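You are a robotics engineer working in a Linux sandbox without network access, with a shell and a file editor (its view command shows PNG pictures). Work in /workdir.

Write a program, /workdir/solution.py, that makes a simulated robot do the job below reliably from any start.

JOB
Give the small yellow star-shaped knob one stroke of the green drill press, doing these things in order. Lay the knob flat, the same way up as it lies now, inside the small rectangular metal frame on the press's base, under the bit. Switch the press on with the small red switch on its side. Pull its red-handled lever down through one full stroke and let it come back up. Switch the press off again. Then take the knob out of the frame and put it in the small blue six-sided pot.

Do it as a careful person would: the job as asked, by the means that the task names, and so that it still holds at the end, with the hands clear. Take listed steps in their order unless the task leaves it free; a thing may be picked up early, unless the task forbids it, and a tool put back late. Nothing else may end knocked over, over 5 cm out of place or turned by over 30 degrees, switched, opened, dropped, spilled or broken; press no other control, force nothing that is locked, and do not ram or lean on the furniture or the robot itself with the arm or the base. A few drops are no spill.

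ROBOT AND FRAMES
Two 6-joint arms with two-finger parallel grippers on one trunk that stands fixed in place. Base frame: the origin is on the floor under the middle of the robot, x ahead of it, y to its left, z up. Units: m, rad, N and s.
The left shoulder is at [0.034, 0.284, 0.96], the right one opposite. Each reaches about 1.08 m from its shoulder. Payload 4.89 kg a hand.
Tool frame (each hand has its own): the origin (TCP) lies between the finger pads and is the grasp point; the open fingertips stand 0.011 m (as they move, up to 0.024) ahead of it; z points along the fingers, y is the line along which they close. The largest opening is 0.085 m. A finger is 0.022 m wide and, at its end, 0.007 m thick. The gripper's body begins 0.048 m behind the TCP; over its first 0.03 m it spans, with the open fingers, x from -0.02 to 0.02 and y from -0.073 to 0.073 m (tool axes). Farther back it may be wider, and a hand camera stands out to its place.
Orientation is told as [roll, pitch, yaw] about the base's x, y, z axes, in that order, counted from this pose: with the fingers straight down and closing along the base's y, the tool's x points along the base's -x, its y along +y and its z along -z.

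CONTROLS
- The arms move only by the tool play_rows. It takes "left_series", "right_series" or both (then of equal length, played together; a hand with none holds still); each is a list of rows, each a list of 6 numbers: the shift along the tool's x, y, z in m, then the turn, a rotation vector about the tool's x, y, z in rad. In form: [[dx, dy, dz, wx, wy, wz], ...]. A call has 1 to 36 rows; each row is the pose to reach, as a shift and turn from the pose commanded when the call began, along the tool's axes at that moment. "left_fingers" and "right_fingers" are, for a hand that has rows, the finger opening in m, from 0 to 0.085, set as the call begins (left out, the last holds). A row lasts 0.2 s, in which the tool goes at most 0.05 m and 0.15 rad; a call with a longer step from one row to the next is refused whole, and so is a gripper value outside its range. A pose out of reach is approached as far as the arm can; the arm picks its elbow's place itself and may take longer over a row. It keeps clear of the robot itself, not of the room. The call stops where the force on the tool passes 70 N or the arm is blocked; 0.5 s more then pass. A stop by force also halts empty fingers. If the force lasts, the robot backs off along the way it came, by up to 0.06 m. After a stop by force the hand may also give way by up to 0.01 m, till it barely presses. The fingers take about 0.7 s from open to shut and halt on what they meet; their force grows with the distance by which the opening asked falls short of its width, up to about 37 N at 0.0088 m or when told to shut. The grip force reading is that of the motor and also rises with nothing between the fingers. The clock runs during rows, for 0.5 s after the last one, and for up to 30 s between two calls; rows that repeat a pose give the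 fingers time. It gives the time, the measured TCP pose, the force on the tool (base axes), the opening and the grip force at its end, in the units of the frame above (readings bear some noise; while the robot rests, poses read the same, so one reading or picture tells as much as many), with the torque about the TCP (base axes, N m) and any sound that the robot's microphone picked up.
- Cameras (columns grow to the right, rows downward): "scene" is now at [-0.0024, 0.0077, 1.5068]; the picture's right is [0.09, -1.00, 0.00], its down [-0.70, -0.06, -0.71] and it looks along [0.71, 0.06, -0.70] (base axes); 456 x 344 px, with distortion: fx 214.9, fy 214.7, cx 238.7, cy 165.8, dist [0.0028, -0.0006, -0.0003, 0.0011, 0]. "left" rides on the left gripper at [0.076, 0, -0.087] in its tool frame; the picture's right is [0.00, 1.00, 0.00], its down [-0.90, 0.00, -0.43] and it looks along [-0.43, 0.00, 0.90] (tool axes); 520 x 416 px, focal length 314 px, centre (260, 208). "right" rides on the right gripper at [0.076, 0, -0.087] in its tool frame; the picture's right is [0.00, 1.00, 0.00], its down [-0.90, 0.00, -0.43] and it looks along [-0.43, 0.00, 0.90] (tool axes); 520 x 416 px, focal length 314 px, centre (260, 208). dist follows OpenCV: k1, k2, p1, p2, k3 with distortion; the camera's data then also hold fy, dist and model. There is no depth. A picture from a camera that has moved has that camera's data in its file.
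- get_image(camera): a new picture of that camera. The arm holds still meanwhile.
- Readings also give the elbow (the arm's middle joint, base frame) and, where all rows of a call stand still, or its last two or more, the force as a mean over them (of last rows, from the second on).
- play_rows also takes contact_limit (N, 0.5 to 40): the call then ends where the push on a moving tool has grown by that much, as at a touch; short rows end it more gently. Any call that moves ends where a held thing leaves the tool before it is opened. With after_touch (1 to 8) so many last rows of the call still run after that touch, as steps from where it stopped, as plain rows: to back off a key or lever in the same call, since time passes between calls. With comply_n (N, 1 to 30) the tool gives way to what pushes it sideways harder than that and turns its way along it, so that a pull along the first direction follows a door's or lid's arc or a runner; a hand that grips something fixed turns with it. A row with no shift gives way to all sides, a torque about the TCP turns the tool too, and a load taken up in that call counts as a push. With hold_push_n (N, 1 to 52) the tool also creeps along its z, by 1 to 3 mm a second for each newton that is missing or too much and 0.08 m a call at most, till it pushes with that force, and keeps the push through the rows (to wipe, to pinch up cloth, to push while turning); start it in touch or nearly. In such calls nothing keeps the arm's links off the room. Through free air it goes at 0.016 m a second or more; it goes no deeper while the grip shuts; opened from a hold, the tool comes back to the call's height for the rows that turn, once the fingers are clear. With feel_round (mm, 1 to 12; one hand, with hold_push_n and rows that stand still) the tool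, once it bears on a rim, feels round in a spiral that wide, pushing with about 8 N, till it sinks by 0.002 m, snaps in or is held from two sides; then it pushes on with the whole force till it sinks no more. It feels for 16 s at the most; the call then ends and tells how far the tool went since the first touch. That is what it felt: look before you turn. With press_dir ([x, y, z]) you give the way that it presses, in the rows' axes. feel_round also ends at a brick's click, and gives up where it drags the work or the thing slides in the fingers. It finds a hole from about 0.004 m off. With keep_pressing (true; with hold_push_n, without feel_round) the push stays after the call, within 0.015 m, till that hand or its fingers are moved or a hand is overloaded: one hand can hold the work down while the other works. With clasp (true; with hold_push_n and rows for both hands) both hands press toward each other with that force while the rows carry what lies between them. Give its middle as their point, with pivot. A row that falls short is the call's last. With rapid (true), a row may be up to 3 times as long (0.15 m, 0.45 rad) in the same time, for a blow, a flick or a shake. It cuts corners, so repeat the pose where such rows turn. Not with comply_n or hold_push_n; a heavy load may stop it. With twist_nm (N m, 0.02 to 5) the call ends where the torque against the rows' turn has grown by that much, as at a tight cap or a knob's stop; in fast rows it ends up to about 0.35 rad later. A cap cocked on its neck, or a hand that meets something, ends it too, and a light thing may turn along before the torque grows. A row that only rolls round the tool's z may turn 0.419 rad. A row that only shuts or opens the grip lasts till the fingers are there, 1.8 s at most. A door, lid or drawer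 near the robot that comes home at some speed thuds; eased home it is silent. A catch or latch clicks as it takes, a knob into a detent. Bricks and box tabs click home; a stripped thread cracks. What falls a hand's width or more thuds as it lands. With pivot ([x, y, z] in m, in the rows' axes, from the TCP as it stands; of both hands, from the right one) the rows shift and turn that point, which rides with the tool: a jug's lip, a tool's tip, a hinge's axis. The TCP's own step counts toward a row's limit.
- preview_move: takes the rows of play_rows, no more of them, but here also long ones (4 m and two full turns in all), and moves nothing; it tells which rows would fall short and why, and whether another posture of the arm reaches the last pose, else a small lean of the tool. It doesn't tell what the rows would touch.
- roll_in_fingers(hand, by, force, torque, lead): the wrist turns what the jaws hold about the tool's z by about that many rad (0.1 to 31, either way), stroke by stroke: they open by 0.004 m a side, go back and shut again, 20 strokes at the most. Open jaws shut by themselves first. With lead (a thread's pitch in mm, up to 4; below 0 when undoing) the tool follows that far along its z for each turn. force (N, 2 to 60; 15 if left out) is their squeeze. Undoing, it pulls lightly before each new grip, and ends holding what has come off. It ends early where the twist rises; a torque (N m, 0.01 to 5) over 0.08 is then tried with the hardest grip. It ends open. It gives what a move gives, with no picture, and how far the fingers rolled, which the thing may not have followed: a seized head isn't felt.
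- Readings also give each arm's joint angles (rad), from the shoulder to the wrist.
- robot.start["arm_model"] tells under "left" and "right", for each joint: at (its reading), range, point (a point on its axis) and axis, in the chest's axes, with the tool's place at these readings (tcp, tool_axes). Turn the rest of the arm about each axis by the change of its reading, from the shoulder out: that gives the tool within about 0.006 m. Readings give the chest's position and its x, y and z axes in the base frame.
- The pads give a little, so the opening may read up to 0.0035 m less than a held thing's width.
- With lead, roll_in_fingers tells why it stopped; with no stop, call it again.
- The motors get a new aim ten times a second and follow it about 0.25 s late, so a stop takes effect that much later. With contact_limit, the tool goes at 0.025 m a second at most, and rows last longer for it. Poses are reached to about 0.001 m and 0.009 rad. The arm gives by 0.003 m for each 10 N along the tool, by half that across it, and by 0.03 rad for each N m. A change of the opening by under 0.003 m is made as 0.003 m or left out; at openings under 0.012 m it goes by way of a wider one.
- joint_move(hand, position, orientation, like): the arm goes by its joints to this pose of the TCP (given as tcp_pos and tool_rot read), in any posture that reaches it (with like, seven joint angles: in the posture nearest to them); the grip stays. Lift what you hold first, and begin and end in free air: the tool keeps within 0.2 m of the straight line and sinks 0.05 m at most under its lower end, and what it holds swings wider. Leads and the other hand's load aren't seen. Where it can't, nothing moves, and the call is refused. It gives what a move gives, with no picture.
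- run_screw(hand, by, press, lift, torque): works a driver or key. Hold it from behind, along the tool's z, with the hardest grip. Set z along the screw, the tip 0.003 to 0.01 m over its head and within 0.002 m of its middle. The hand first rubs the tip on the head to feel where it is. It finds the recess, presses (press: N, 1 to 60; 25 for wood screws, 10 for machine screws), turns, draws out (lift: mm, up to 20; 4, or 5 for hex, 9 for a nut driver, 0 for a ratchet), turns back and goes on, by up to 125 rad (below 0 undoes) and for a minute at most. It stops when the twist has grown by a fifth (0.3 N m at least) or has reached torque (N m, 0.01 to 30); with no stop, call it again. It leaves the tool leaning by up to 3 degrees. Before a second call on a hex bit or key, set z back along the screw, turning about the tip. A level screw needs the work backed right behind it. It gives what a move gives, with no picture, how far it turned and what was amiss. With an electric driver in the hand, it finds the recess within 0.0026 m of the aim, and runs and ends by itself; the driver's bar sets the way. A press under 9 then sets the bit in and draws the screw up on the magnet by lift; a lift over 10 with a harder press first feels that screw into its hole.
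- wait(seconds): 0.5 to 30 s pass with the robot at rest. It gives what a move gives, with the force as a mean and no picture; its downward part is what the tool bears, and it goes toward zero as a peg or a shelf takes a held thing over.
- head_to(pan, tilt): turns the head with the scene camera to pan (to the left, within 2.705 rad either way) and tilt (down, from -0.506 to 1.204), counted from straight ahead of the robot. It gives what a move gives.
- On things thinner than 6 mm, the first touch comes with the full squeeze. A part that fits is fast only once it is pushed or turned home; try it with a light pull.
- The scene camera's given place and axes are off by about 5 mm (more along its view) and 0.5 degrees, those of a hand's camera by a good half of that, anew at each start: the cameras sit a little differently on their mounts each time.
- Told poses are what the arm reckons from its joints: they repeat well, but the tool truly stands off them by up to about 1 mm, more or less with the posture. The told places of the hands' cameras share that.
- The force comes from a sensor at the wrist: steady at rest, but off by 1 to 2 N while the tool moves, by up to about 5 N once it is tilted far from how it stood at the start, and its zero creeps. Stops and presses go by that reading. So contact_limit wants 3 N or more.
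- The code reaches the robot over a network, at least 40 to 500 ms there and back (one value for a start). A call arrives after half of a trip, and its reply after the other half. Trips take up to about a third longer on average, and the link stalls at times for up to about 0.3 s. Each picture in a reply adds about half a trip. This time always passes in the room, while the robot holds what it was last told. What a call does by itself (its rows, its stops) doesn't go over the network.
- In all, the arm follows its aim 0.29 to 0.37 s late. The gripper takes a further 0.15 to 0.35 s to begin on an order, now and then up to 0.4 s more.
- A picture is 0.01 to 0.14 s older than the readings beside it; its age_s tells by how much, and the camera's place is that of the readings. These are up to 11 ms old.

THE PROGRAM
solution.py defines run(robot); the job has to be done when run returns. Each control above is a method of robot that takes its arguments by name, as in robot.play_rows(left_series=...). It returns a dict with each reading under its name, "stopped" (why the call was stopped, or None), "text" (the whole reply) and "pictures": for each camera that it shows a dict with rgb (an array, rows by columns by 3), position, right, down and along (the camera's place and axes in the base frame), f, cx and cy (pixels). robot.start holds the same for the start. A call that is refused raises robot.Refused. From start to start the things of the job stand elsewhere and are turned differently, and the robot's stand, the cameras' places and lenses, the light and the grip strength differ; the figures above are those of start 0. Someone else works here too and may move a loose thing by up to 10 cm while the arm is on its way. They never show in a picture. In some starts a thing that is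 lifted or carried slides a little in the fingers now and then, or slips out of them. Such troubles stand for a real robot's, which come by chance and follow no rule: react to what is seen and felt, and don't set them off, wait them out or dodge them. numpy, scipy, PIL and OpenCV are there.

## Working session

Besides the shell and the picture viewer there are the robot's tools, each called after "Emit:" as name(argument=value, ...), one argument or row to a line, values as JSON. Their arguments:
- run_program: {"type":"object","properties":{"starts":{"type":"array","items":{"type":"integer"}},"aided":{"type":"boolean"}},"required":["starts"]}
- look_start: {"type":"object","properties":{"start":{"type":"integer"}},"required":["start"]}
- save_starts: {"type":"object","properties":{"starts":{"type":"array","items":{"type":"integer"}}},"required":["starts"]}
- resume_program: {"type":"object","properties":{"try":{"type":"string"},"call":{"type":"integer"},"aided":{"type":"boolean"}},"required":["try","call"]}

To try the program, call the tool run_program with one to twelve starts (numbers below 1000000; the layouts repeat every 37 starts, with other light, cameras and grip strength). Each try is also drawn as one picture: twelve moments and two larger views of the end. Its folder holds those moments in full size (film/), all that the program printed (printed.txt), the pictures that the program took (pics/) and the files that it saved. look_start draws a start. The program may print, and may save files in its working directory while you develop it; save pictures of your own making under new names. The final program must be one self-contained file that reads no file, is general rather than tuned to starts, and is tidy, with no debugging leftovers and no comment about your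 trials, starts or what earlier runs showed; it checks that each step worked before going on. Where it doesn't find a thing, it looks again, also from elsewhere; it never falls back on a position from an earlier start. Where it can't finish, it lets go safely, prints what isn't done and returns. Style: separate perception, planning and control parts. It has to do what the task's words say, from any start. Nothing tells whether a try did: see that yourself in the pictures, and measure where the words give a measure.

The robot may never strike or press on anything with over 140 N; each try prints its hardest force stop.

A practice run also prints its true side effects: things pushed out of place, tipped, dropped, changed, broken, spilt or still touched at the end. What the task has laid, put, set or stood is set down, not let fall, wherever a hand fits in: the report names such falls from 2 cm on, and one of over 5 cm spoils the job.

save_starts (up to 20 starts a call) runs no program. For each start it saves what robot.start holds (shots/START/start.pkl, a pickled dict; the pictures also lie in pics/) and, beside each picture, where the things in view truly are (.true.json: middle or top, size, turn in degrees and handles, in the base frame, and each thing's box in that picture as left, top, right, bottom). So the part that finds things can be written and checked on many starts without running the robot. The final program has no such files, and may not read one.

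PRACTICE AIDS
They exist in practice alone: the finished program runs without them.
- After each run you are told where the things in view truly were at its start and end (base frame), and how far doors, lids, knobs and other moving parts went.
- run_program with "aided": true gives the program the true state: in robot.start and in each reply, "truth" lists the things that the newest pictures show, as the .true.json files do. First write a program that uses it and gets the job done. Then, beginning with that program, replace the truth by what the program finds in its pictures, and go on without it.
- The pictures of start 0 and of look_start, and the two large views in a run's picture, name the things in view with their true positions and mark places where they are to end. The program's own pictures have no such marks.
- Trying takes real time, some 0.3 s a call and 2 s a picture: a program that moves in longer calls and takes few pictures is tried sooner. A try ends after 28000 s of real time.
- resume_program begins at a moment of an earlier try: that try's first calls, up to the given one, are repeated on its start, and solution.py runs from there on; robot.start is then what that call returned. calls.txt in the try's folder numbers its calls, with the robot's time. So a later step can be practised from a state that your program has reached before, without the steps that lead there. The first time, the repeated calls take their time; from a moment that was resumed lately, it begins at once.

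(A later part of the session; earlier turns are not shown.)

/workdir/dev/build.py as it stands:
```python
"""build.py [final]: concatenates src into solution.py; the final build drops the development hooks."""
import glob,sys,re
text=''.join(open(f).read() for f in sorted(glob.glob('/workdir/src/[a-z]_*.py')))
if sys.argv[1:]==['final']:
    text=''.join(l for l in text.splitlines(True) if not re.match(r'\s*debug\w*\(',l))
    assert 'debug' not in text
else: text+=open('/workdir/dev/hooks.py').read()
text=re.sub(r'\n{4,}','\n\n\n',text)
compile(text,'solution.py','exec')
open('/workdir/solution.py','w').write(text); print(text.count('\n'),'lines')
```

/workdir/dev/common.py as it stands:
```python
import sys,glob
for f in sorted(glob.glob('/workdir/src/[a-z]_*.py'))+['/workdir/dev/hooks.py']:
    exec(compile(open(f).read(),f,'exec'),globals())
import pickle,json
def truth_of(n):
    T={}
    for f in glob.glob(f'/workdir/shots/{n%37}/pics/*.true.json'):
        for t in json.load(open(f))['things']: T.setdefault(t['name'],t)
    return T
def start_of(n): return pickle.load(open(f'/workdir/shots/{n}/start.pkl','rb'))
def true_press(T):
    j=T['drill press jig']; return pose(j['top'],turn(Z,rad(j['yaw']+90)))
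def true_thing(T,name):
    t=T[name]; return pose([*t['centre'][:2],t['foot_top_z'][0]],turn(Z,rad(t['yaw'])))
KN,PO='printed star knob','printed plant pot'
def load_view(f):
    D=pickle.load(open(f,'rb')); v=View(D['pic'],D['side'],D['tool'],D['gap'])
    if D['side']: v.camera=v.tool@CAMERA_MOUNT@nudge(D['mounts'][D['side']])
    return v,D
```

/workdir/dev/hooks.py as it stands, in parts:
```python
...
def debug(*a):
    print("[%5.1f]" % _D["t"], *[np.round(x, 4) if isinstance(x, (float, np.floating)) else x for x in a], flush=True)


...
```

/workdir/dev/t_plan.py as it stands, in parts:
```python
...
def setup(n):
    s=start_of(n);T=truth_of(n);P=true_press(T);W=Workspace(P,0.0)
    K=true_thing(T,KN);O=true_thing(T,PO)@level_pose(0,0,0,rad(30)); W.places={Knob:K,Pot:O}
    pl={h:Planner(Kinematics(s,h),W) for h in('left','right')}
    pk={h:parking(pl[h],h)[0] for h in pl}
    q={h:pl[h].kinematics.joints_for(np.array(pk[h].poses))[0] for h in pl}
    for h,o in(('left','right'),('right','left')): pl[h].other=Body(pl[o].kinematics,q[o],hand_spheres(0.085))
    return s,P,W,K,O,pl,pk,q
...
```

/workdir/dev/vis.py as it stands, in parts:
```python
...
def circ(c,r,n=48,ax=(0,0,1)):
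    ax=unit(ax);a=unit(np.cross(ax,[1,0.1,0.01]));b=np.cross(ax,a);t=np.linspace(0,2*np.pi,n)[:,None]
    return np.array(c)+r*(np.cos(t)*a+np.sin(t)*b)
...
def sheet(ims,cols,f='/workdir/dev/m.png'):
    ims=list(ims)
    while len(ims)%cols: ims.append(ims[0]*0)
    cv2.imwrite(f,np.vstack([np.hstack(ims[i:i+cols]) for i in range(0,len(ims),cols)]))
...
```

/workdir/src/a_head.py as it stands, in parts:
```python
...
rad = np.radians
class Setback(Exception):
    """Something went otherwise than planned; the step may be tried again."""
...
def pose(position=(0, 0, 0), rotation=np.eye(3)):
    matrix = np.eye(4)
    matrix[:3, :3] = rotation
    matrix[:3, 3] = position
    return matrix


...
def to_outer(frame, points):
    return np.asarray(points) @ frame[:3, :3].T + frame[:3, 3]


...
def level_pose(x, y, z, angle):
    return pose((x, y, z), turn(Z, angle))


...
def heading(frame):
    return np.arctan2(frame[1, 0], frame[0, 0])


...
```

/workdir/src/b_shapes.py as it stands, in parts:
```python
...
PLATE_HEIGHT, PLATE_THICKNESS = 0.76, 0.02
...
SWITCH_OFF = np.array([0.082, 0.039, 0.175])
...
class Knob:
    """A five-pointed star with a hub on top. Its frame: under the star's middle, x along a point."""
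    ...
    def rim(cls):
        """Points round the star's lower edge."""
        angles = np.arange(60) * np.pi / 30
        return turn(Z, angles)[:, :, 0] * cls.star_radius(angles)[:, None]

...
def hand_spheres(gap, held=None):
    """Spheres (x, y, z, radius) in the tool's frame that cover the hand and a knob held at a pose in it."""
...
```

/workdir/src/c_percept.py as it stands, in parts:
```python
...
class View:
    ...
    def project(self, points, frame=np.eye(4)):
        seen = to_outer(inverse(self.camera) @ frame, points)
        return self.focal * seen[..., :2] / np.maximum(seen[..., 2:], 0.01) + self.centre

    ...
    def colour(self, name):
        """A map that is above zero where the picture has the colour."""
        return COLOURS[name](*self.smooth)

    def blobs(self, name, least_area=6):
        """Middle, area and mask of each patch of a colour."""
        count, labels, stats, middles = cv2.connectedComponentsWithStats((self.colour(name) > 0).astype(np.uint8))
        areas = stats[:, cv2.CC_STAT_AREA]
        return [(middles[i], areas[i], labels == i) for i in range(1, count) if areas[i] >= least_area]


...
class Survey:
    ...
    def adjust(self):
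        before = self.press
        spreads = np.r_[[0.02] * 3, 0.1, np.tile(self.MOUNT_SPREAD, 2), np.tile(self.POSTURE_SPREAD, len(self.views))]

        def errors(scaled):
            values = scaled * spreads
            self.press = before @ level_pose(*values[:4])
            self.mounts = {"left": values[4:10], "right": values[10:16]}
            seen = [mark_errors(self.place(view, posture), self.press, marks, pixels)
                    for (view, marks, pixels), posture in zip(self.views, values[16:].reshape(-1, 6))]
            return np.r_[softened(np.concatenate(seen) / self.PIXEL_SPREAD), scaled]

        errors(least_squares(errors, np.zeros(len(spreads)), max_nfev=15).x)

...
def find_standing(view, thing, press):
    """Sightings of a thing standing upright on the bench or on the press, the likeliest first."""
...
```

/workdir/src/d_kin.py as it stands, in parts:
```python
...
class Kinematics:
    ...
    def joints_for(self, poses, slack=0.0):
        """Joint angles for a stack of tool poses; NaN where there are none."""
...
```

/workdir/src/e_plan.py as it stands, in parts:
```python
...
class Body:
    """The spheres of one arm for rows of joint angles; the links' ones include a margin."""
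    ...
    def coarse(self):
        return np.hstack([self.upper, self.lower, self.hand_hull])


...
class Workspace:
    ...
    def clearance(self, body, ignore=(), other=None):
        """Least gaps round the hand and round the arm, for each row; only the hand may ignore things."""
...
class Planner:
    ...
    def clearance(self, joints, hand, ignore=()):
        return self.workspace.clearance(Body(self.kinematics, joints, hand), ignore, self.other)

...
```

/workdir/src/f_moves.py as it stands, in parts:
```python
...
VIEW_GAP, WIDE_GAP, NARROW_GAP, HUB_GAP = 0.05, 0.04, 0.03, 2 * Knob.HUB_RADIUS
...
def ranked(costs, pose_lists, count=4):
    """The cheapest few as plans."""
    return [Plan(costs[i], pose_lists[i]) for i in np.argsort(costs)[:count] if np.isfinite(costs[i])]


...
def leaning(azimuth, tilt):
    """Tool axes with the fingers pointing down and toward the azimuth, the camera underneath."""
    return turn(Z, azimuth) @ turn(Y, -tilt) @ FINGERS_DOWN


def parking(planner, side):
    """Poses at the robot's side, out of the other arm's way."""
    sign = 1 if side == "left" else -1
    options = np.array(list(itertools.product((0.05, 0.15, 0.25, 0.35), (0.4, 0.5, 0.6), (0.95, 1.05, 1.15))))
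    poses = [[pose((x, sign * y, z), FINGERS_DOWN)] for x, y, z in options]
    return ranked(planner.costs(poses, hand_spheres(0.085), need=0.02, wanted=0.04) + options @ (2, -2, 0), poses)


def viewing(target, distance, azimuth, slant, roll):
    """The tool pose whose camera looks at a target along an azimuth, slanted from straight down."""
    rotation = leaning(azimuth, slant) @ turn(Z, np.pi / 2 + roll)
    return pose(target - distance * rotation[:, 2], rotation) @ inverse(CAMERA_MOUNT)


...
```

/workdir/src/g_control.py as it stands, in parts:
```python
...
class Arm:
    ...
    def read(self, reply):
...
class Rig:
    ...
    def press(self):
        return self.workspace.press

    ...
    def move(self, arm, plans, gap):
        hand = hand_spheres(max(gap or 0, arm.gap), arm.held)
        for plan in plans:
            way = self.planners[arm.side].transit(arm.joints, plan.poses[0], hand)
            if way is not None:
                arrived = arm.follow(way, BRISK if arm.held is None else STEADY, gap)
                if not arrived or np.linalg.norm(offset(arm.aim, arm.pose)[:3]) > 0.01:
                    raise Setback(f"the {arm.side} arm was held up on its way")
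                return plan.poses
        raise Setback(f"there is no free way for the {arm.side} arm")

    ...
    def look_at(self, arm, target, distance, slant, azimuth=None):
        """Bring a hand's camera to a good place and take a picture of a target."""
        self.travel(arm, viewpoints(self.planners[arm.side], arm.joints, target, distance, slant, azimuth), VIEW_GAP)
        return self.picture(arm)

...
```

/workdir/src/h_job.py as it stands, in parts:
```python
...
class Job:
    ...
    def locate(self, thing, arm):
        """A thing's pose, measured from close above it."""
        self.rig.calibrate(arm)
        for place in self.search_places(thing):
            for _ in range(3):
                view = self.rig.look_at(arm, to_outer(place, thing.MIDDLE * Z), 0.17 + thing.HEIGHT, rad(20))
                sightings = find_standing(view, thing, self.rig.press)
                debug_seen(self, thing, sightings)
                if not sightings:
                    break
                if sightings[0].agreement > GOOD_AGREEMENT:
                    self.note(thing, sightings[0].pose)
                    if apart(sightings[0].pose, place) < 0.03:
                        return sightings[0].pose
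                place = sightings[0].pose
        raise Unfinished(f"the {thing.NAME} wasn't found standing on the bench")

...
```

View /workdir/runs/009_start35/film.png

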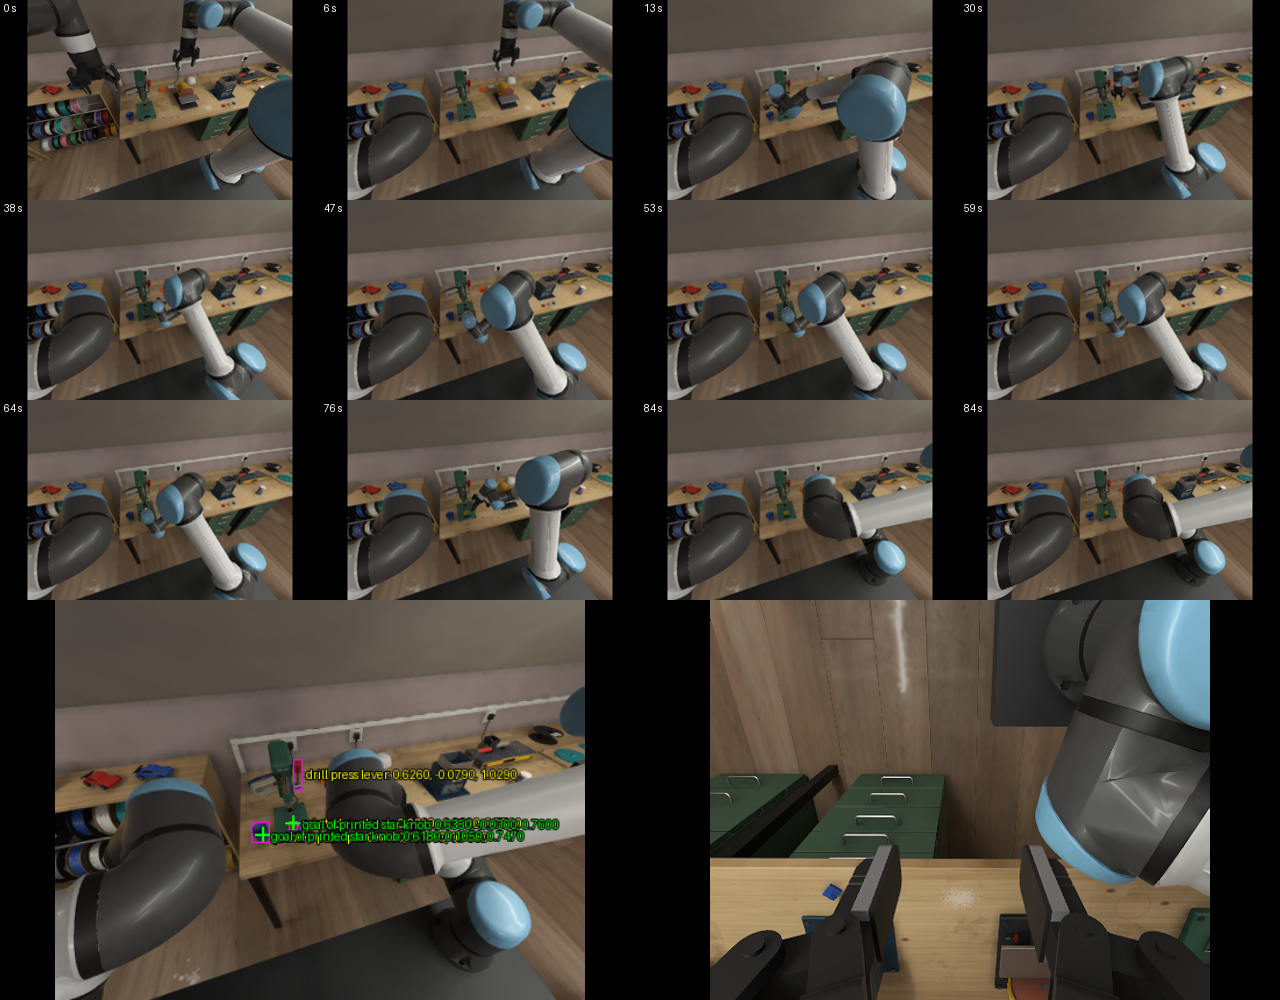

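```bash
cd /workdir && cat > dev/ed.py <<'E'
import os
def sub(f,a,b):
    f=os.path.join('/workdir/src',f) if not f.startswith('/') else f
    s=open(f).read(); assert s.count(a)==1,(f,a,s.count(a)); open(f,'w').write(s.replace(a,b))
def cut(f,a,b,new):
    """replace from a up to (not including) b; b None = end"""
    f=os.path.join('/workdir/src',f) if not f.startswith('/') else f
    s=open(f).read(); assert s.count(a)==1,(f,a,s.count(a)); i=s.index(a); j=len(s) if b is None else s.index(b,i+1)
    open(f,'w').write(s[:i]+new+s[j:])
E
cd dev && python - <<'E'
from ed import *
cut('f_moves.py','def parking(','def viewing(','''def parking(planner, side):
    """Poses with the whole arm at the robot's side, out of the other arm's way."""
    sign = 1 if side == "left" else -1
    options = np.array(list(itertools.product(np.arange(0.05, 0.5, 0.1), (0.5, 0.6, 0.7, 0.8), (0.95, 1.05, 1.15))))
    tools = np.array([pose((x, sign * y, z), leaning(sign * rad(45), 0.0)) for x, y, z in options])
    hand = hand_spheres(VIEW_GAP)
    spheres = Body(planner.kinematics, np.nan_to_num(planner.kinematics.joints_for(tools)), hand).coarse()
    inward = (spheres[..., 3] - sign * spheres[..., 1]).max(1)
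    costs = planner.costs(tools[:, None], hand, need=0.02, wanted=0.04)
    return ranked(costs + 8 * inward + options @ (1, -0.5, -0.5), tools[:, None])


''')
sub('c_percept.py','''        spreads = np.r_[[0.02] * 3, 0.1,''','''        spreads = np.r_[0.02, 0.02, 0.0005, 0.1,''')
sub('c_percept.py','''        before = self.press
''','''        before = level_pose(*self.press[:2, 3], PLATE_HEIGHT, heading(self.press))
''')
sub('g_control.py','''        raise Setback(f"there is no free way''','''        debug_fail(self, arm, plans, hand)
        raise Setback(f"there is no free way''')
sub('h_job.py','''                view = self.rig.look_at(arm, to_outer(place, thing.MIDDLE * Z), 0.17 + thing.HEIGHT, rad(20))
                sightings = find_standing(view, thing, self.rig.press)
''','''                try:
                    view = self.rig.look_at(arm, to_outer(place, thing.MIDDLE * Z), 0.17 + thing.HEIGHT, rad(20))
                except Setback:
                    break
                sightings = find_standing(view, thing, self.rig.press)
''')
open('/workdir/dev/hooks.py','a').write('''

def debug_fail(rig, arm, plans, hand):
    pl = rig.planners[arm.side]
    debug("FAIL", arm.side, len(plans), arm.joints, pl.kinematics.joints_for(arm.pose[None], 1.0)[0], pl.clearance(arm.joints[None], hand).T)
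    for p in plans:
        q = pl.kinematics.joints_for(p.poses[0][None])
        debug("     ", p.cost, q[0], pl.clearance(q, hand).T)
''')
E
cat > t.py <<'E'
from t_plan import *
for n in (0,1,5,16,20,27,28):
    s,P,W,K,O,pl,pk,q=setup(n); print(n,[(pk[h].poses[0][:3,3],q[h]) for h in pl])
E
python t.py; python build.py
```

```text
0 [(array([0.05, 0.8 , 1.05]), array([-1.9574, -0.3096,  2.0671,  1.7575,  1.5708, -1.1721])), (array([ 0.05, -0.8 ,  0.95]), array([-1.9574, -0.2155,  2.2726,  2.0571,  1.5708, -1.172 ]))]
1 [(array([0.05, 0.8 , 0.95]), array([-1.9573, -0.2151,  2.2727,  2.0576,  1.5708, -1.1719])), (array([ 0.05, -0.8 ,  0.95]), array([-1.9573, -0.2156,  2.2727,  2.0572,  1.5708, -1.1719]))]
5 [(array([0.05, 0.7 , 1.05]), array([-2.1047, -0.6157,  2.2243,  1.6086,  1.5708, -1.3193])), (array([ 0.05, -0.8 ,  0.95]), array([-1.9574, -0.2161,  2.2725,  2.0564,  1.5708, -1.172 ]))]
16 [(array([0.05, 0.8 , 0.95]), array([-1.9575, -0.2151,  2.2721,  2.0569,  1.5708, -1.1721])), (array([ 0.05, -0.8 ,  0.95]), array([-1.9577, -0.2158,  2.2725,  2.0567,  1.5708, -1.1723]))]
20 [(array([0.05, 0.7 , 1.05]), array([-2.1053, -0.6164,  2.2246,  1.6082,  1.5708, -1.3199])), (array([ 0.05, -0.8 ,  0.95]), array([-1.9577, -0.2157,  2.2722,  2.0564,  1.5708, -1.1723]))]
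27 [(array([0.05, 0.8 , 0.95]), array([-1.957 , -0.2154,  2.2724,  2.0569,  1.5708, -1.1716])), (array([ 0.05, -0.8 ,  0.95]), array([-1.9571, -0.2151,  2.2722,  2.0571,  1.5708, -1.1717]))]
28 [(array([0.05, 0.8 , 0.95]), array([-1.9567, -0.2157,  2.2725,  2.0569,  1.5708, -1.1713])), (array([ 0.05, -0.8 ,  0.95]), array([-1.9565, -0.2154,  2.2724,  2.057 ,  1.5708, -1.1711]))]
1841 lines
```

Emit:
run_program(
  starts=[35,0],
  aided=true,
)

```text
start 35: the program ran to its end; ended at 96 s after 43 calls; force stops 0; side effects: none; picture: runs/010_start35/film.png
truly, at the start (base frame, m): printed star knob middle [0.705, -0.163, 0.752], turned 1.0 degrees; drill press jig top [0.635, -0.03, 0.76], turned -90.0 degrees; drill press power switch middle [0.717, 0.009, 0.935], slid to 0.0 (shut 0.0, open 0.014); drill press lever middle [0.626, -0.079, 1.029], turned to -0.0 degrees (shut 0.0, open 78.0); printed plant pot middle [0.618, 0.105, 0.768], turned -22.0 degrees; drill press ram middle [0.637, -0.03, 0.943], slid to -0.0 (shut 0.0, open 0.055); disc sander disc middle [0.684, -0.43, 0.84], turned to 0.0 degrees (shut 0.0, open 360.0)
truly, at the end (base frame, m): printed star knob middle [0.623, -0.029, 0.772], turned 15.0 degrees; drill press jig top [0.635, -0.03, 0.76], turned -90.0 degrees; drill press power switch middle [0.717, 0.009, 0.935], slid to 0.0 (shut 0.0, open 0.014); drill press lever middle [0.626, -0.079, 1.029], turned to -0.0 degrees (shut 0.0, open 78.0); printed plant pot middle [0.618, 0.105, 0.768], turned -22.0 degrees; drill press ram middle [0.637, -0.03, 0.943], slid to -0.0 (shut 0.0, open 0.055); drill press chuck middle [0.635, -0.03, 0.861], turned to 0.0 degrees (shut 0.0, open 360.0); safety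 goggles middle [0.95, 0.07, 0.777], turned -70.0 degrees; drill press cord middle [0.963, -0.064, 0.757]; printed block middle [0.9, -0.25, 0.758], turned 0.0 degrees; drill press plug middle [1.105, -0.1, 0.88], turned -90.0 degrees
truly, parts that move: drill press power switch slides from 0 (shut) to 14 (open) mm: 0 at the start, 0 to 0 on the way, 0 at the end; drill press lever turns from 0 (shut) to 78 (open) degrees: -0 at the start, -0 to -0 on the way, -0 at the end; drill press ram slides from 0 (shut) to 55 (open) mm: -0 at the start, -0 to -0 on the way, -0 at the end; disc sander disc turns from 0 (shut) to 360 (open) degrees: 0 at the start, 0 to 0 on the way, 0 at the end; drill press chuck turns from 0 (shut) to 360 (open) degrees: 0 at the start, 0 to 0 on the way, 0 at the end
[  0.0]    view 1 None
[  0.0] STEP lay the knob in the frame
[ 10.7]    view 2 right
[ 10.7] survey 1 mount [-0.  -3.2  3.9  1.8  0.7  0.7] press [ 0.6356 -0.0284  0.7601] 0.23 [0.6 1.6 0.1 4.1]
[ 14.8]    view 3 right
[ 14.8] survey 2 mount [ 0.2 -3.6  4.5  3.2 -4.5 -1.2] press [ 0.6346 -0.03    0.7602] -0.08 [-0.4 -0.   0.2 -1.4]
[ 19.0]    view 4 right
[ 19.0] survey 3 mount [ 0.4 -3.   4.9  5.5 -5.1 -1.3] press [ 0.6348 -0.0301  0.7602] 0.0 [-0.2 -0.1  0.2  0. ]
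[ 23.7]    view 5 right
[ 23.7] survey 4 mount [ 0.3 -3.2  5.1  5.  -4.2  0.2] press [ 0.6348 -0.0301  0.7602] -0.02 [-0.2 -0.1  0.2 -0.3]
[ 30.7]    view 6 right
[ 30.7] seen knob 0.95 [  70.3 -132.9  -19.4] 1.2 err [ 0.1 -0.   0.8] 0.2 tilt 0
[ 34.8]    view 7 right
[ 34.8] seen knob 0.97 [  70.2 -133.3  -19.4] 1.1 err [ 0.  -0.4  0.8] 0.1 tilt 0
[ 46.9]    view 8 right
[ 46.9] in hand 0.9251 [ 0.0001 -0.     -0.0006 -0.0024  0.0116 -0.0173]
[ 46.9] held err [ 0.2 -0.1  0.8] -0.1 tilt 0 gap 0.0161
[ 52.7]    reply right stopped in row 5 (right hand): the force on the tool changed by as much as was asked; the commanded pose now l [] gap 0.0161
[ 52.7] landed 0 [ 0.0001 -0.0003  0.0066]
[ 59.5]    reply right stopped in row 12 (right hand): the force on the tool changed by as much as was asked; the commanded pose now  [] gap 0.0161
[ 59.5] landed 0.0015 [0.0001 0.0017 0.0004]
[ 63.8]    reply right stopped in row 10 (right hand): the force on the tool changed by as much as was asked; the commanded pose now  [] gap 0.0161
[ 63.8] at wall [0.     0.0018 0.0016]
[ 73.5]    view 9 right
[ 73.5] seen knob 0.95 [-11.7  -0.4   0.5] 13.9 err [ 0.2 -1.4  0.7] -1.1 tilt 0
[ 73.5] STEP switch the press on
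[ 85.4]    view 10 left
[ 85.4] switch None
Setback: the switch isn't seen.
[ 87.5]    view 11 left
[ 87.5] switch None
Setback: the switch isn't seen.
[ 89.6]    view 12 left
[ 89.6] switch None
Setback: the switch isn't seen.
[ 91.6]    view 13 left
[ 91.6] switch None
Setback: the switch isn't seen.
[ 93.7]    view 14 left
[ 93.7] switch None
Setback: the switch isn't seen.
[ 95.7]    view 15 left
[ 95.7] switch None
Setback: the switch isn't seen.
Stopped, because it didn't work in several attempts. Not done: switch the press on; pull the lever; switch the press off; put the knob in the pot; move the hands clear.

start 0: the program crashed; ended at 234 s after 86 calls; force stops 0; side effects: none; picture: runs/010_start0/film.png
truly, at the start (base frame, m): printed star knob middle [0.752, -0.057, 0.752], turned 112.0 degrees; drill press jig top [0.612, 0.074, 0.76], turned -45.0 degrees; drill press power switch middle [0.642, 0.159, 0.935], slid to 0.0 (shut 0.0, open 0.014); drill press lever middle [0.64, 0.033, 1.029], turned to -0.0 degrees (shut 0.0, open 78.0); printed plant pot middle [0.58, 0.277, 0.768], turned 18.0 degrees; drill press ram middle [0.613, 0.075, 0.943], slid to -0.0 (shut 0.0, open 0.055); drill press chuck middle [0.612, 0.074, 0.861], turned to 0.0 degrees (shut 0.0, open 360.0)
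truly, at the end (base frame, m): printed star knob middle [0.585, 0.275, 0.756], turned 23.0 degrees; drill press jig top [0.612, 0.074, 0.76], turned -45.0 degrees; drill press power switch middle [0.642, 0.159, 0.935], slid to -0.0 (shut 0.0, open 0.014); drill press lever middle [0.64, 0.033, 1.029], turned to -0.0 degrees (shut 0.0, open 78.0); printed plant pot middle [0.585, 0.276, 0.768], turned 19.0 degrees; drill press ram middle [0.613, 0.075, 0.943], slid to -0.0 (shut 0.0, open 0.055); drill press chuck middle [0.612, 0.074, 0.861], turned to 151179.2 degrees (shut 0.0, open 360.0); safety goggles middle [0.764, 0.367, 0.777], turned -25.0 degrees; model car middle [0.318, 0.841, 0.928], turned 105.0 degrees; drill press cord middle [0.868, 0.282, 0.757]; blue model car front wheels middle [0.481, 0.663, 0.913], turned to -0.0 degrees (shut 0.0, open 360.0); filament spool middle [0.28, 0.893, 0.71], turned -83.0 degrees; model car middle [0.46, 0.7, 0.928], turned 120.0 degrees
truly, parts that move: drill press power switch slides from 0 (shut) to 14 (open) mm: 0 at the start, 0 to 14 on the way, -0 at the end; drill press lever turns from 0 (shut) to 78 (open) degrees: -0 at the start, -0 to 76.6 on the way, -0 at the end; drill press ram slides from 0 (shut) to 55 (open) mm: -0 at the start, -0 to 53.5 on the way, -0 at the end; drill press chuck turns from 0 (shut) to 360 (open) degrees: 0 at the start, 0 to 151179 on the way, 151179 at the end; blue model car rear wheels turns from 0 (shut) to 360 (open) degrees: -0 at the start, -0 to -0 on the way, -0 at the end; disc sander disc turns from 0 (shut) to 360 (open) degrees: 0 at the start, 0 to 0 on the way, 0 at the end; red model car front wheels turns from 0 (shut) to 360 (open) degrees: -0 at the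 start, -0 to -0 on the way, -0 at the end; red model car rear wheels turns from 0 (shut) to 360 (open) degrees: -0 at the start, -0 to -0 on the way, -0 at the end
 switch -0.0008
[169.7] STEP put the knob in the pot
[190.7]    view 18 right
[190.7] seen pot 0.82 [122.9 165.4 -20.7] 3.0 err [ 1.2  0.7 -0.5] 0.5 tilt 0
[190.7]    view 19 right
[196.6]    view 20 right
[196.6] seen knob 0.86 [-11.4  -0.1   0.6] -15.9 err [0.4 0.4 0.7] -1.5 tilt 0
[200.9]    view 21 right
[200.9] seen knob 0.81 [-10.4  -0.6   1.2] -21.4 err [ 1.4 -0.1  1.3] -7.0 tilt 0
[215.3]    view 22 right
[215.3] in hand 0.4001 [ 0.0024  0.0001  0.006   0.0037 -0.108  -0.04  ]
[215.3] held err [-0.6  7.9 10.6] 4.5 tilt 31 gap 0.0156
[215.3]    view 23 right
[215.3] seen pot 0.55 [122.5 163.7 -20.7] 2.1 err [ 0.9 -0.9 -0.6] -0.4 tilt 0
[221.9]    reply right stopped in row 24 (right hand): the force on the tool changed by as much as was asked; the commanded pose now  [] gap 0.0156
[221.9] in pot [0.0016 0.0002 0.001 ]
[221.9]    view 24 right
[221.9] truth [('power switch', -0.0), ('lever', -0.0), ('ram', -0.0), ('chuck', 151179.2)] {'name': 'printed star knob', 'centre': [0.586, 0.275, 0.764], 'size': [0.04, 0.038, 0.024], 'yaw': 17.0, 'tilt': 31, 'foot_top_z': [0.74, 0.789]} {'name': 'printed plant pot', 'centre': [0.585, 0.275, 0.768], 'size': [0.072, 0.062, 0.056], 'yaw': 19.0, 'tilt': 0, 'foot_top_z': [0.74, 0.796]}
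[232.9]    view 25 right
[232.9] seen pot 0.84 [125.  160.4 -20.5] 3.5 err [ 0.5 -0.  -0.4] -0.1 tilt 0
[232.9]    view 26 right
Traceback (most recent call last):
  File "solution.py", line 1729, in run
    job.do(step)
    ~~~~~~^^^^^^
  File "solution.py", line 1454, in do
    if step():
       ~~~~^^
  File "solution.py", line 1689, in put_knob_in_pot
    arm, _ = self.handy_arm(both)
             ~~~~~~~~~~~~~~^^^^^^
  File "solution.py", line 1512, in handy_arm
    return self.rig.choose(plans_for, lambda side: (side not in self.rig.surveyed) + 0.2 * (side == "left"))
           ~~~~~~~~~~~~~~~^^^^^^^^^^^^^^^^^^^^^^^^^^^^^^^^^^^^^^^^^^^^^^^^^^^^^^^^^^^^^^^^^^^^^^^^^^^^^^^^^^
  File "solution.py", line 1354, in choose
    plans = {side: plans_for(self.planners[side]) for side in SIDES}
                   ~~~~~~~~~^^^^^^^^^^^^^^^^^^^^^
  File "solution.py", line 1680, in both
    knob, pot = self.places[Knob], self.places.get(Pot, self.rig.press)
                ~~~~~~~~~~~^^^^^^
KeyError: <class '<run_path>.Knob'>
```

```bash
cd /workdir/dev && cut -c1-220 ../runs/010_start0/printed.txt | head -70; cat > show.py <<'E'
"""show.py run v1 v2 ...: sheet of saved views"""
import sys,glob,pickle,cv2,numpy as np
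from vis import sheet
ims=[];run=None
for a in sys.argv[1:]:
    if '_' in a: run=a; continue
    f=glob.glob(f'/workdir/runs/{run}/v{int(a):02d}_*.pkl')[0]
    im=np.ascontiguousarray(pickle.load(open(f,'rb'))['pic']['rgb'][...,::-1]); im=cv2.resize(im,(520,416))
    cv2.putText(im,f'{run} {a}',(5,15),0,0.5,(255,255,0)); ims.append(im)
sheet(ims,min(3,len(ims)))
E
python show.py 010_start35 9 10 010_start0 18 21 22 23 24 25 20
```

```text
[  0.0]    view 1 None
[  0.0] STEP lay the knob in the frame
[ 11.6]    view 2 right
[ 11.6] survey 1 mount [ 0.  -1.8  2.2  1.   0.3  0.2] press [0.6099 0.0713 0.7601] 45.55 [-3.4 -0.4  0.1  9.6]
[ 15.7]    view 3 right
[ 15.7] survey 2 mount [ 1.6  1.   5.2  0.7 -1.   0.2] press [0.6118 0.0749 0.7601] 45.42 [0.5 0.8 0.1 7.3]
[ 19.9]    view 4 right
[ 19.9] survey 3 mount [ 1.2  1.7  5.6  2.7 -0.4  1.2] press [0.6118 0.0746 0.7601] 45.43 [0.2 0.6 0.1 7.5]
[ 24.6]    view 5 right
[ 24.6] survey 4 mount [1.  1.8 5.9 2.7 1.  3. ] press [0.6119 0.0747 0.7601] 45.43 [0.5 0.6 0.1 7.5]
[ 24.6] FAIL right 0 [ 0.351  0.422  1.85   2.613  1.319 -2.133] [ 0.3516  0.4227  1.8506  2.6158  1.3203 -2.1318] [[0.0274 0.0358]]
[ 27.4]    view 6 right
[ 27.4] seen knob 0.95 [   6.7 -192.   -19.9] -4.6 err [2.2 0.2 0.2] 0.9 tilt 0
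[ 32.4]    view 7 right
[ 32.4] seen knob 0.96 [   6.6 -192.2  -19.7] -5.0 err [2.2 0.  0.4] 0.4 tilt 0
[ 44.7]    view 8 right
[ 44.7] in hand 0.9191 [-0.0003 -0.0002 -0.0001 -0.0015  0.0047  0.0005]
[ 44.7] held err [ 1.7 -0.4  0.3] 0.6 tilt 0 gap 0.016
[ 50.5]    reply right stopped in row 5 (right hand): the force on the tool changed by as much as was asked; the commanded pose now l [] gap 0.0160
[ 50.5] landed 0 [-0.0005  0.0001  0.0062]
[ 56.0]    reply right stopped in row 6 (right hand): the force on the tool changed by as much as was asked; the commanded pose now l [] gap 0.0160
[ 56.0] landed 0.0015 [-0.0005  0.0009  0.0062]
[ 62.4]    reply right stopped in row 11 (right hand): the force on the tool changed by as much as was asked; the commanded pose now  [] gap 0.0160
[ 62.4] landed -0.0015 [ 0.0011 -0.001   0.0002]
[ 66.4]    reply right stopped in row 9 (right hand): the force on the tool changed by as much as was asked; the commanded pose now l [] gap 0.0160
[ 66.4] at wall [ 0.0006 -0.0014  0.0016]
[ 75.6]    view 9 right
[ 75.6] seen knob 0.92 [-11.4  -1.    0.6] -10.3 err [ 0.4 -0.5  0.7] 5.1 tilt 0
[ 75.6] STEP switch the press on
[ 91.0]    view 10 left
[ 91.0] switch -0.0005
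[ 93.0]    view 11 left
[ 93.0] switch -0.0005
[ 99.5] switch sliding -6.0672 0.0179
[101.4]    reply left stopped in row 6 (left hand): the force on the tool changed by as much as was asked; the commanded pose now li [] gap 0.0175
[101.4] switch end 0.0053 -4.1681 0.0175
[105.2]    view 12 left
[105.2] switch 0.0126
[105.2] STEP pull the lever
[119.0]    view 13 right
[134.3]    reply right stopped in row 31 (right hand): the force on the tool changed by as much as was asked; the commanded pose now  ['heard: thud, thud'] gap 0.0350
[134.3] lever True 77.5 [ 0.9 -0.8  5.9] 0.035
[134.3]    view 14 right
[134.3] truth [('power switch', 0.014), ('lever', 76.6), ('ram', 0.0535), ('chuck', 83447.8)] {'name': 'printed star knob', 'centre': [0.604, 0.066, 0.772], 'size': [0.04, 0.038, 0.024], 'yaw': 102.0, 'tilt': 0, 'foot_to
[142.3]    view 15 right
[142.3] STEP switch the press off
[156.4]    view 16 left
[156.4] switch 0.0129
[162.9] switch sliding -2.6178 0.0179
[165.8]    reply left stopped in row 10 (left hand): the force on the tool changed by as much as was asked; the commanded pose now l [] gap 0.0175
[165.8] switch end 0.0047 -1.8374 0.0175
[169.7]    view 17 left
[169.7] switch -0.0008
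[169.7] STEP put the knob in the pot
[190.7]    view 18 right
[190.7] seen pot 0.82 [122.9 165.4 -20.7] 3.0 err [ 1.2  0.7 -0.5] 0.5 tilt 0
[190.7]    view 19 right
[196.6]    view 20 right
[196.6] seen knob 0.86 [-11.4  -0.1   0.6] -15.9 err [0.4 0.4 0.7] -1.5 tilt 0
[200.9]    view 21 right
[200.9] seen knob 0.81 [-10.4  -0.6   1.2] -21.4 err [ 1.4 -0.1  1.3] -7.0 tilt 0
[215.3]    view 22 right
[215.3] in hand 0.4001 [ 0.0024  0.0001  0.006   0.0037 -0.108  -0.04  ]
[215.3] held err [-0.6  7.9 10.6] 4.5 tilt 31 gap 0.0156
[215.3]    view 23 right
[215.3] seen pot 0.55 [122.5 163.7 -20.7] 2.1 err [ 0.9 -0.9 -0.6] -0.4 tilt 0
[221.9]    reply right stopped in row 24 (right hand): the force on the tool changed by as much as was asked; the commanded pose now  [] gap 0.0156
[221.9] in pot [0.0016 0.0002 0.001 ]
[221.9]    view 24 right
[221.9] truth [('power switch', -0.0), ('lever', -0.0), ('ram', -0.0), ('chuck', 151179.2)] {'name': 'printed star knob', 'centre': [0.586, 0.275, 0.764], 'size': [0.04, 0.038, 0.024], 'yaw': 17.0, 'tilt': 31, 'foot_top_
```

View /workdir/dev/m.png

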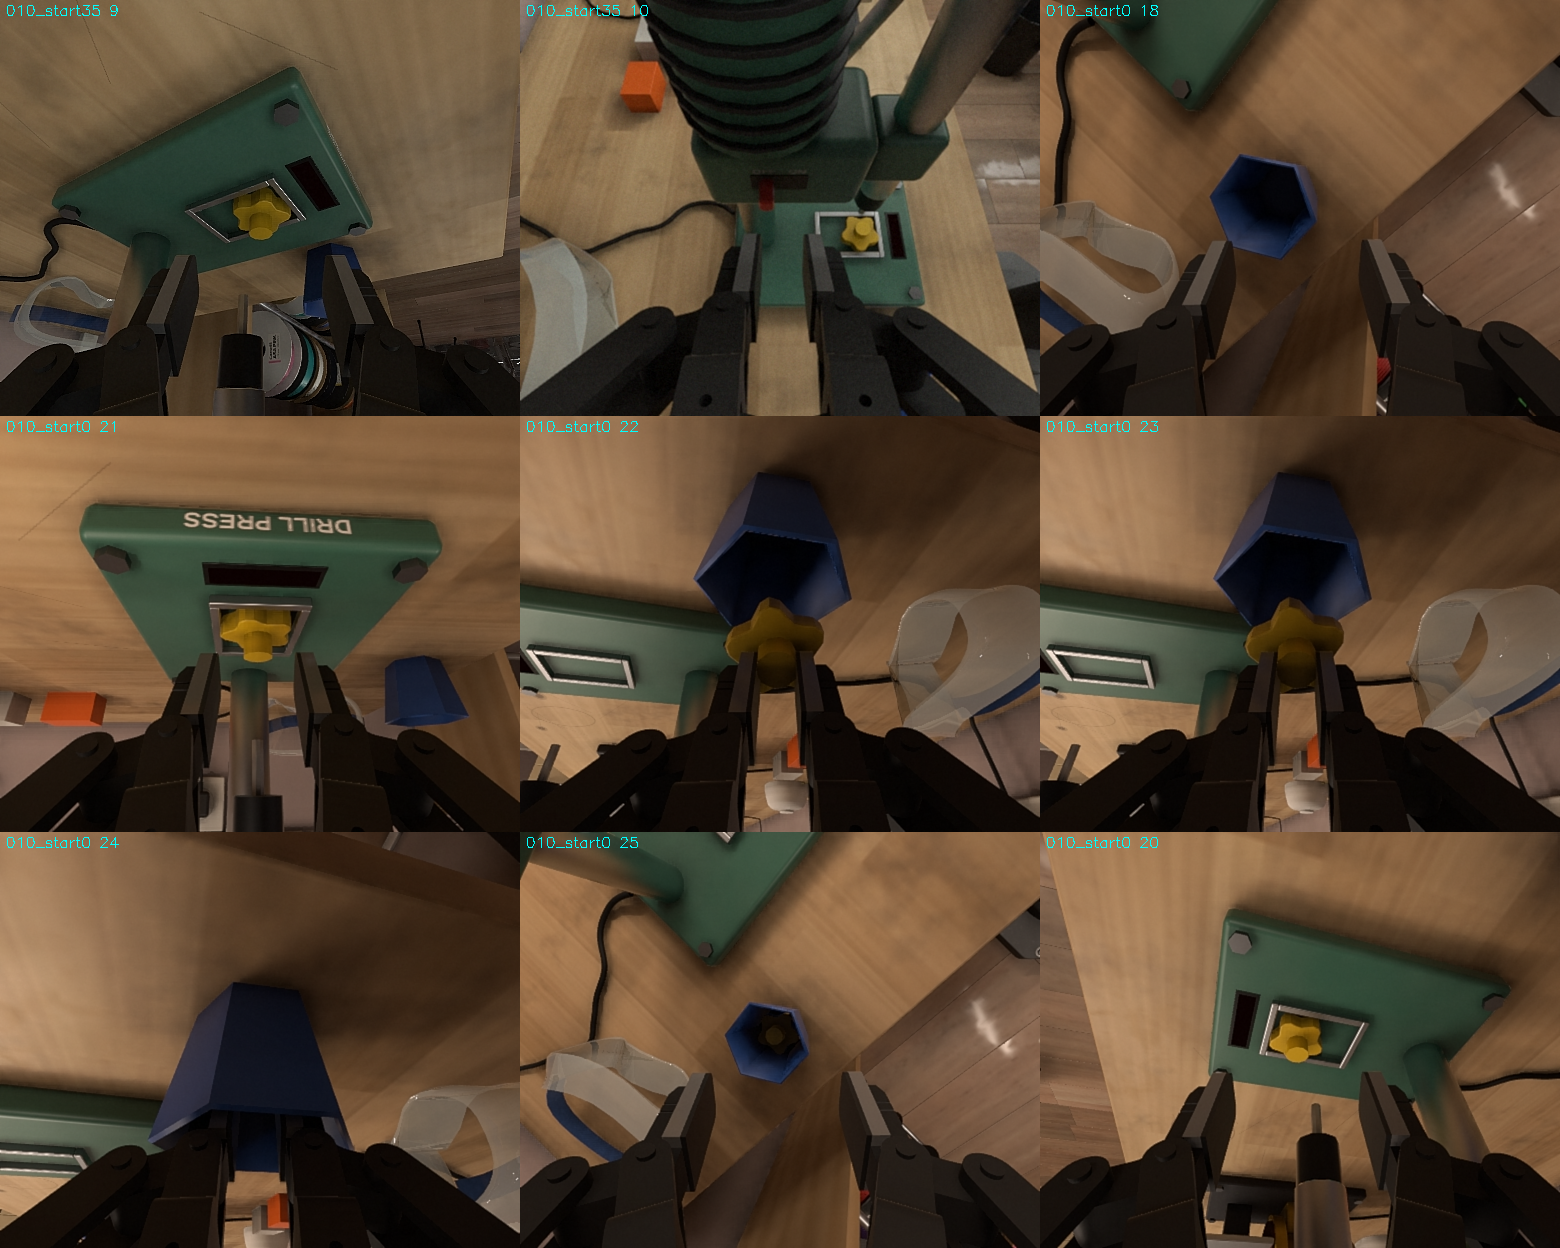

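```bash
cd /workdir/dev && cat > t.py <<'E'
from common import *
from vis import *
v,D=load_view('../runs/010_start35/v10_left.pkl'); print(v.rgb[185:210:4,240:254:2].astype(int).tolist()); print([(m,a) for m,a,_ in v.blobs('red')], v.project(SWITCH_OFF,D['press']))
v,D=load_view('../runs/010_start0/v25_right.pkl'); print(v.smooth[:,190:225:4,232:275:4].round().astype(int))
v,D=load_view('../runs/010_start0/v18_right.pkl'); print(v.smooth[:,190:225:6,250:290:6].round().astype(int))
v,D=load_view('../runs/010_start0/v22_right.pkl'); k=v.tool@D['held']; print(to_outer(k,0.012*Z),np.degrees(np.arccos(k[2,2])),D['truth'][KN], np.degrees(np.arccos(-v.tool[2,2])))
print(v.smooth[:,195:275:8,215:300:10].round().astype(int))
ims=[]
for f in('010_start0/v22_right','010_start0/v08_right','010_start0/v25_right'):
    v,D=load_view('../runs/'+f+'.pkl'); im=(255*(v.rgb[...,::-1]/255)**0.55).astype(np.uint8).copy()
    big=cv2.resize(im[130:330,160:360],None,fx=3,fy=3,interpolation=cv2.INTER_CUBIC)
    if D['held'] is not None:
        k=v.tool@D['held']
        for L in (Knob.rim(),Knob.rim()+Knob.STAR_HEIGHT*Z,circ((0,0,0.024),0.008)):
            cv2.polylines(big,[np.int32((v.project(L,k)-(160,130)+0.5)*3)],True,(255,0,255))
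    ims+=[big,cv2.resize(np.dstack([np.uint8(v.colour('blue')>0)*255,np.uint8(v.colour('yellow')>0)*255,np.uint8(v.colour('yellow')>0)*255])[130:330,160:360],None,fx=3,fy=3)]
sheet(ims[::2]+ims[1::2],3)
E
python t.py
```

```text
[[[31, 7, 3], [35, 10, 6], [37, 10, 8], [34, 5, 4], [31, 0, 0], [35, 4, 3], [34, 10, 10]], [[37, 11, 7], [41, 9, 7], [40, 8, 4], [41, 7, 5], [41, 8, 4], [42, 10, 7], [42, 17, 17]], [[33, 7, 3], [42, 9, 7], [43, 8, 4], [42, 8, 6], [38, 6, 3], [43, 7, 6], [46, 23, 20]], [[38, 13, 8], [42, 7, 5], [41, 7, 4], [43, 7, 4], [47, 10, 7], [45, 8, 5], [44, 17, 14]], [[50, 12, 7], [57, 14, 9], [54, 13, 9], [55, 12, 8], [55, 12, 8], [54, 13, 8], [61, 25, 18]], [[80, 37, 27], [78, 24, 18], [73, 22, 13], [74, 24, 16], [76, 27, 20], [69, 23, 13], [69, 32, 19]], [[59, 49, 35], [69, 35, 25], [69, 28, 20], [66, 25, 17], [67, 28, 20], [66, 32, 22], [61, 47, 35]]]
[(array([123.1834,  87.2899]), np.int32(1718)), (array([245.8294, 193.126 ]), np.int32(381)), (array([375.4175, 236.6149]), np.int32(309))] [243.4542 199.792 ]
[[[ 6  8 10 16 17 15 14 15 16 17  4]
  [ 5  4  3 15 13 24 21 16 14 15  6]
  [ 5  4  4 13 34 33 31 24 17 15 16]
  [ 4  4 14 16 37 37 34 35 21 15 17]
  [ 5  4 15 16 40 38 35 38 19 15 17]
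  [ 5  4 13 16 24 36 34 24 12 16 15]
  [ 8  5  4  3  4 14 14 15 15  4  2]
  [13  7  4  4  4  5 16 17 12  2 13]
  [16 12  9  7  6  5  7 11  4  8 10]]

 [[ 6  6  7 10  9  8  7  9 10 10  2]
  [ 5  3  1  9  6 14 12  8  7  9  4]
  [ 3  2  2  7 24 23 22 14  9  8  9]
  [ 3  2  9  9 25 26 24 24 12  8 10]
  [ 4  2  9  9 27 27 24 27 12  8 10]
  [ 6  4  8 10 16 25 24 15  6 10 10]
  [11  5  2  2  2  9  8  9  9  3  2]
  [21 10  4  3  3  3 11 11  8  1 10]
  [25 18 13 10  7  5  6  8  3  6 10]]

 [[16 11  6  3  3  3  3  4  4  3  7]
  [11  5  1  3  2  4  2  2  2  3  5]
  [ 5  3  1  2 10  7  7  3  2  2  3]
  [ 6  3  4  1  7  8  7  8  3  2  3]
  [ 9  3  4  1  9  8  7  9  3  2  4]
  [14  7  5  4  4  8  9  5  2  4  5]
  [24 11  6  3  1  2  2  3  4  3  1]
  [40 23 12  7  6  4  6  5  6  2 12]
  [46 35 27 20 16 13 10 10  6 10 18]]]
[[[ 4  4 27 63 58 66 77]
  [ 4  3  3 56 55 63 72]
  [ 4  4  2 32 57 63 70]
  [ 4  3  2 21 56 69 74]
  [ 1  2  2  2 45 70 75]
  [ 0  3  8 15 24 65 75]]

 [[ 5  4 39 55 45 47 54]
  [ 4  3  7 53 47 44 50]
  [ 5  3  2 43 49 44 49]
  [ 4  3  2 32 49 48 51]
  [ 1  2  4  7 45 49 53]
  [ 1  6 17 27 32 45 52]]

 [[ 9  8 65 65 44 30 34]
  [ 9  8 18 69 54 28 31]
  [ 9  8  6 72 58 28 31]
  [ 9  7  6 55 60 29 32]
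  [ 5  5 13 22 62 31 32]
  [ 4 17 35 51 55 28 33]]]
[0.5808 0.2781 0.8234] 10.31335779226289 {'name': 'printed star knob', 'centre': [0.585, 0.274, 0.825], 'size': [0.04, 0.038, 0.024], 'yaw': 17.0, 'tilt': 31, 'foot_top_z': [0.801, 0.85]} 28.0751467976769
[[[  5   7  57  86  81  52  17  32  52]
  [  6   8 104  81  76  70  37  40  47]
  [ 70  74  83  78  70  64  60  67  62]
  [ 82  78  73  66  59  52  51  53  52]
  [ 77  70  60  62  58  51  26  33  42]
  [ 72  55  34  70  65  62  35  36  38]
  [ 76  39  16  51  52  50  29  36 122]
  [ 13  38  17  30  35  32  24  35  28]
  [ 21  40  22  23  29  26  19  35  35]
  [ 35  39  32  23  27  24  34  35  35]]

 [[  5   8  40  59  56  35  22  37  52]
  [  7   7  72  55  51  47  23  25  38]
  [ 49  48  57  53  46  41  39  45  41]
  [ 54  54  50  45  39  33  33  34  33]
  [ 53  48  42  39  35  30  15  20  26]
  [ 51  39  22  45  41  38  22  24  21]
  [ 58  29   8  34  34  33  17  26  91]
  [  8  28   9  18  22  20  15  26  20]
  [ 13  29  14  13  18  16  11  26  27]
  [ 27  29  22  13  16  14  23  26  27]]

 [[ 12  17  21   8   6  21  37  53  65]
  [ 17  15  19   5   4   4   9   9  37]
  [ 19   8   6   5   3   2   3   7   9]
  [ 10   6   5   3   2   1   2   2   3]
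  [  7   6   4   2   0   2   1   2   2]
  [  7  12   3   1   3   3   5  10   4]
  [ 23  23   1   3   2   3   3  19  62]
  [  3  24   3   1   3   2   3  25  20]
  [  9  23   6   1   2   3   2  24  27]
  [ 21  22  13   1   2   2   7  23  26]]]
```

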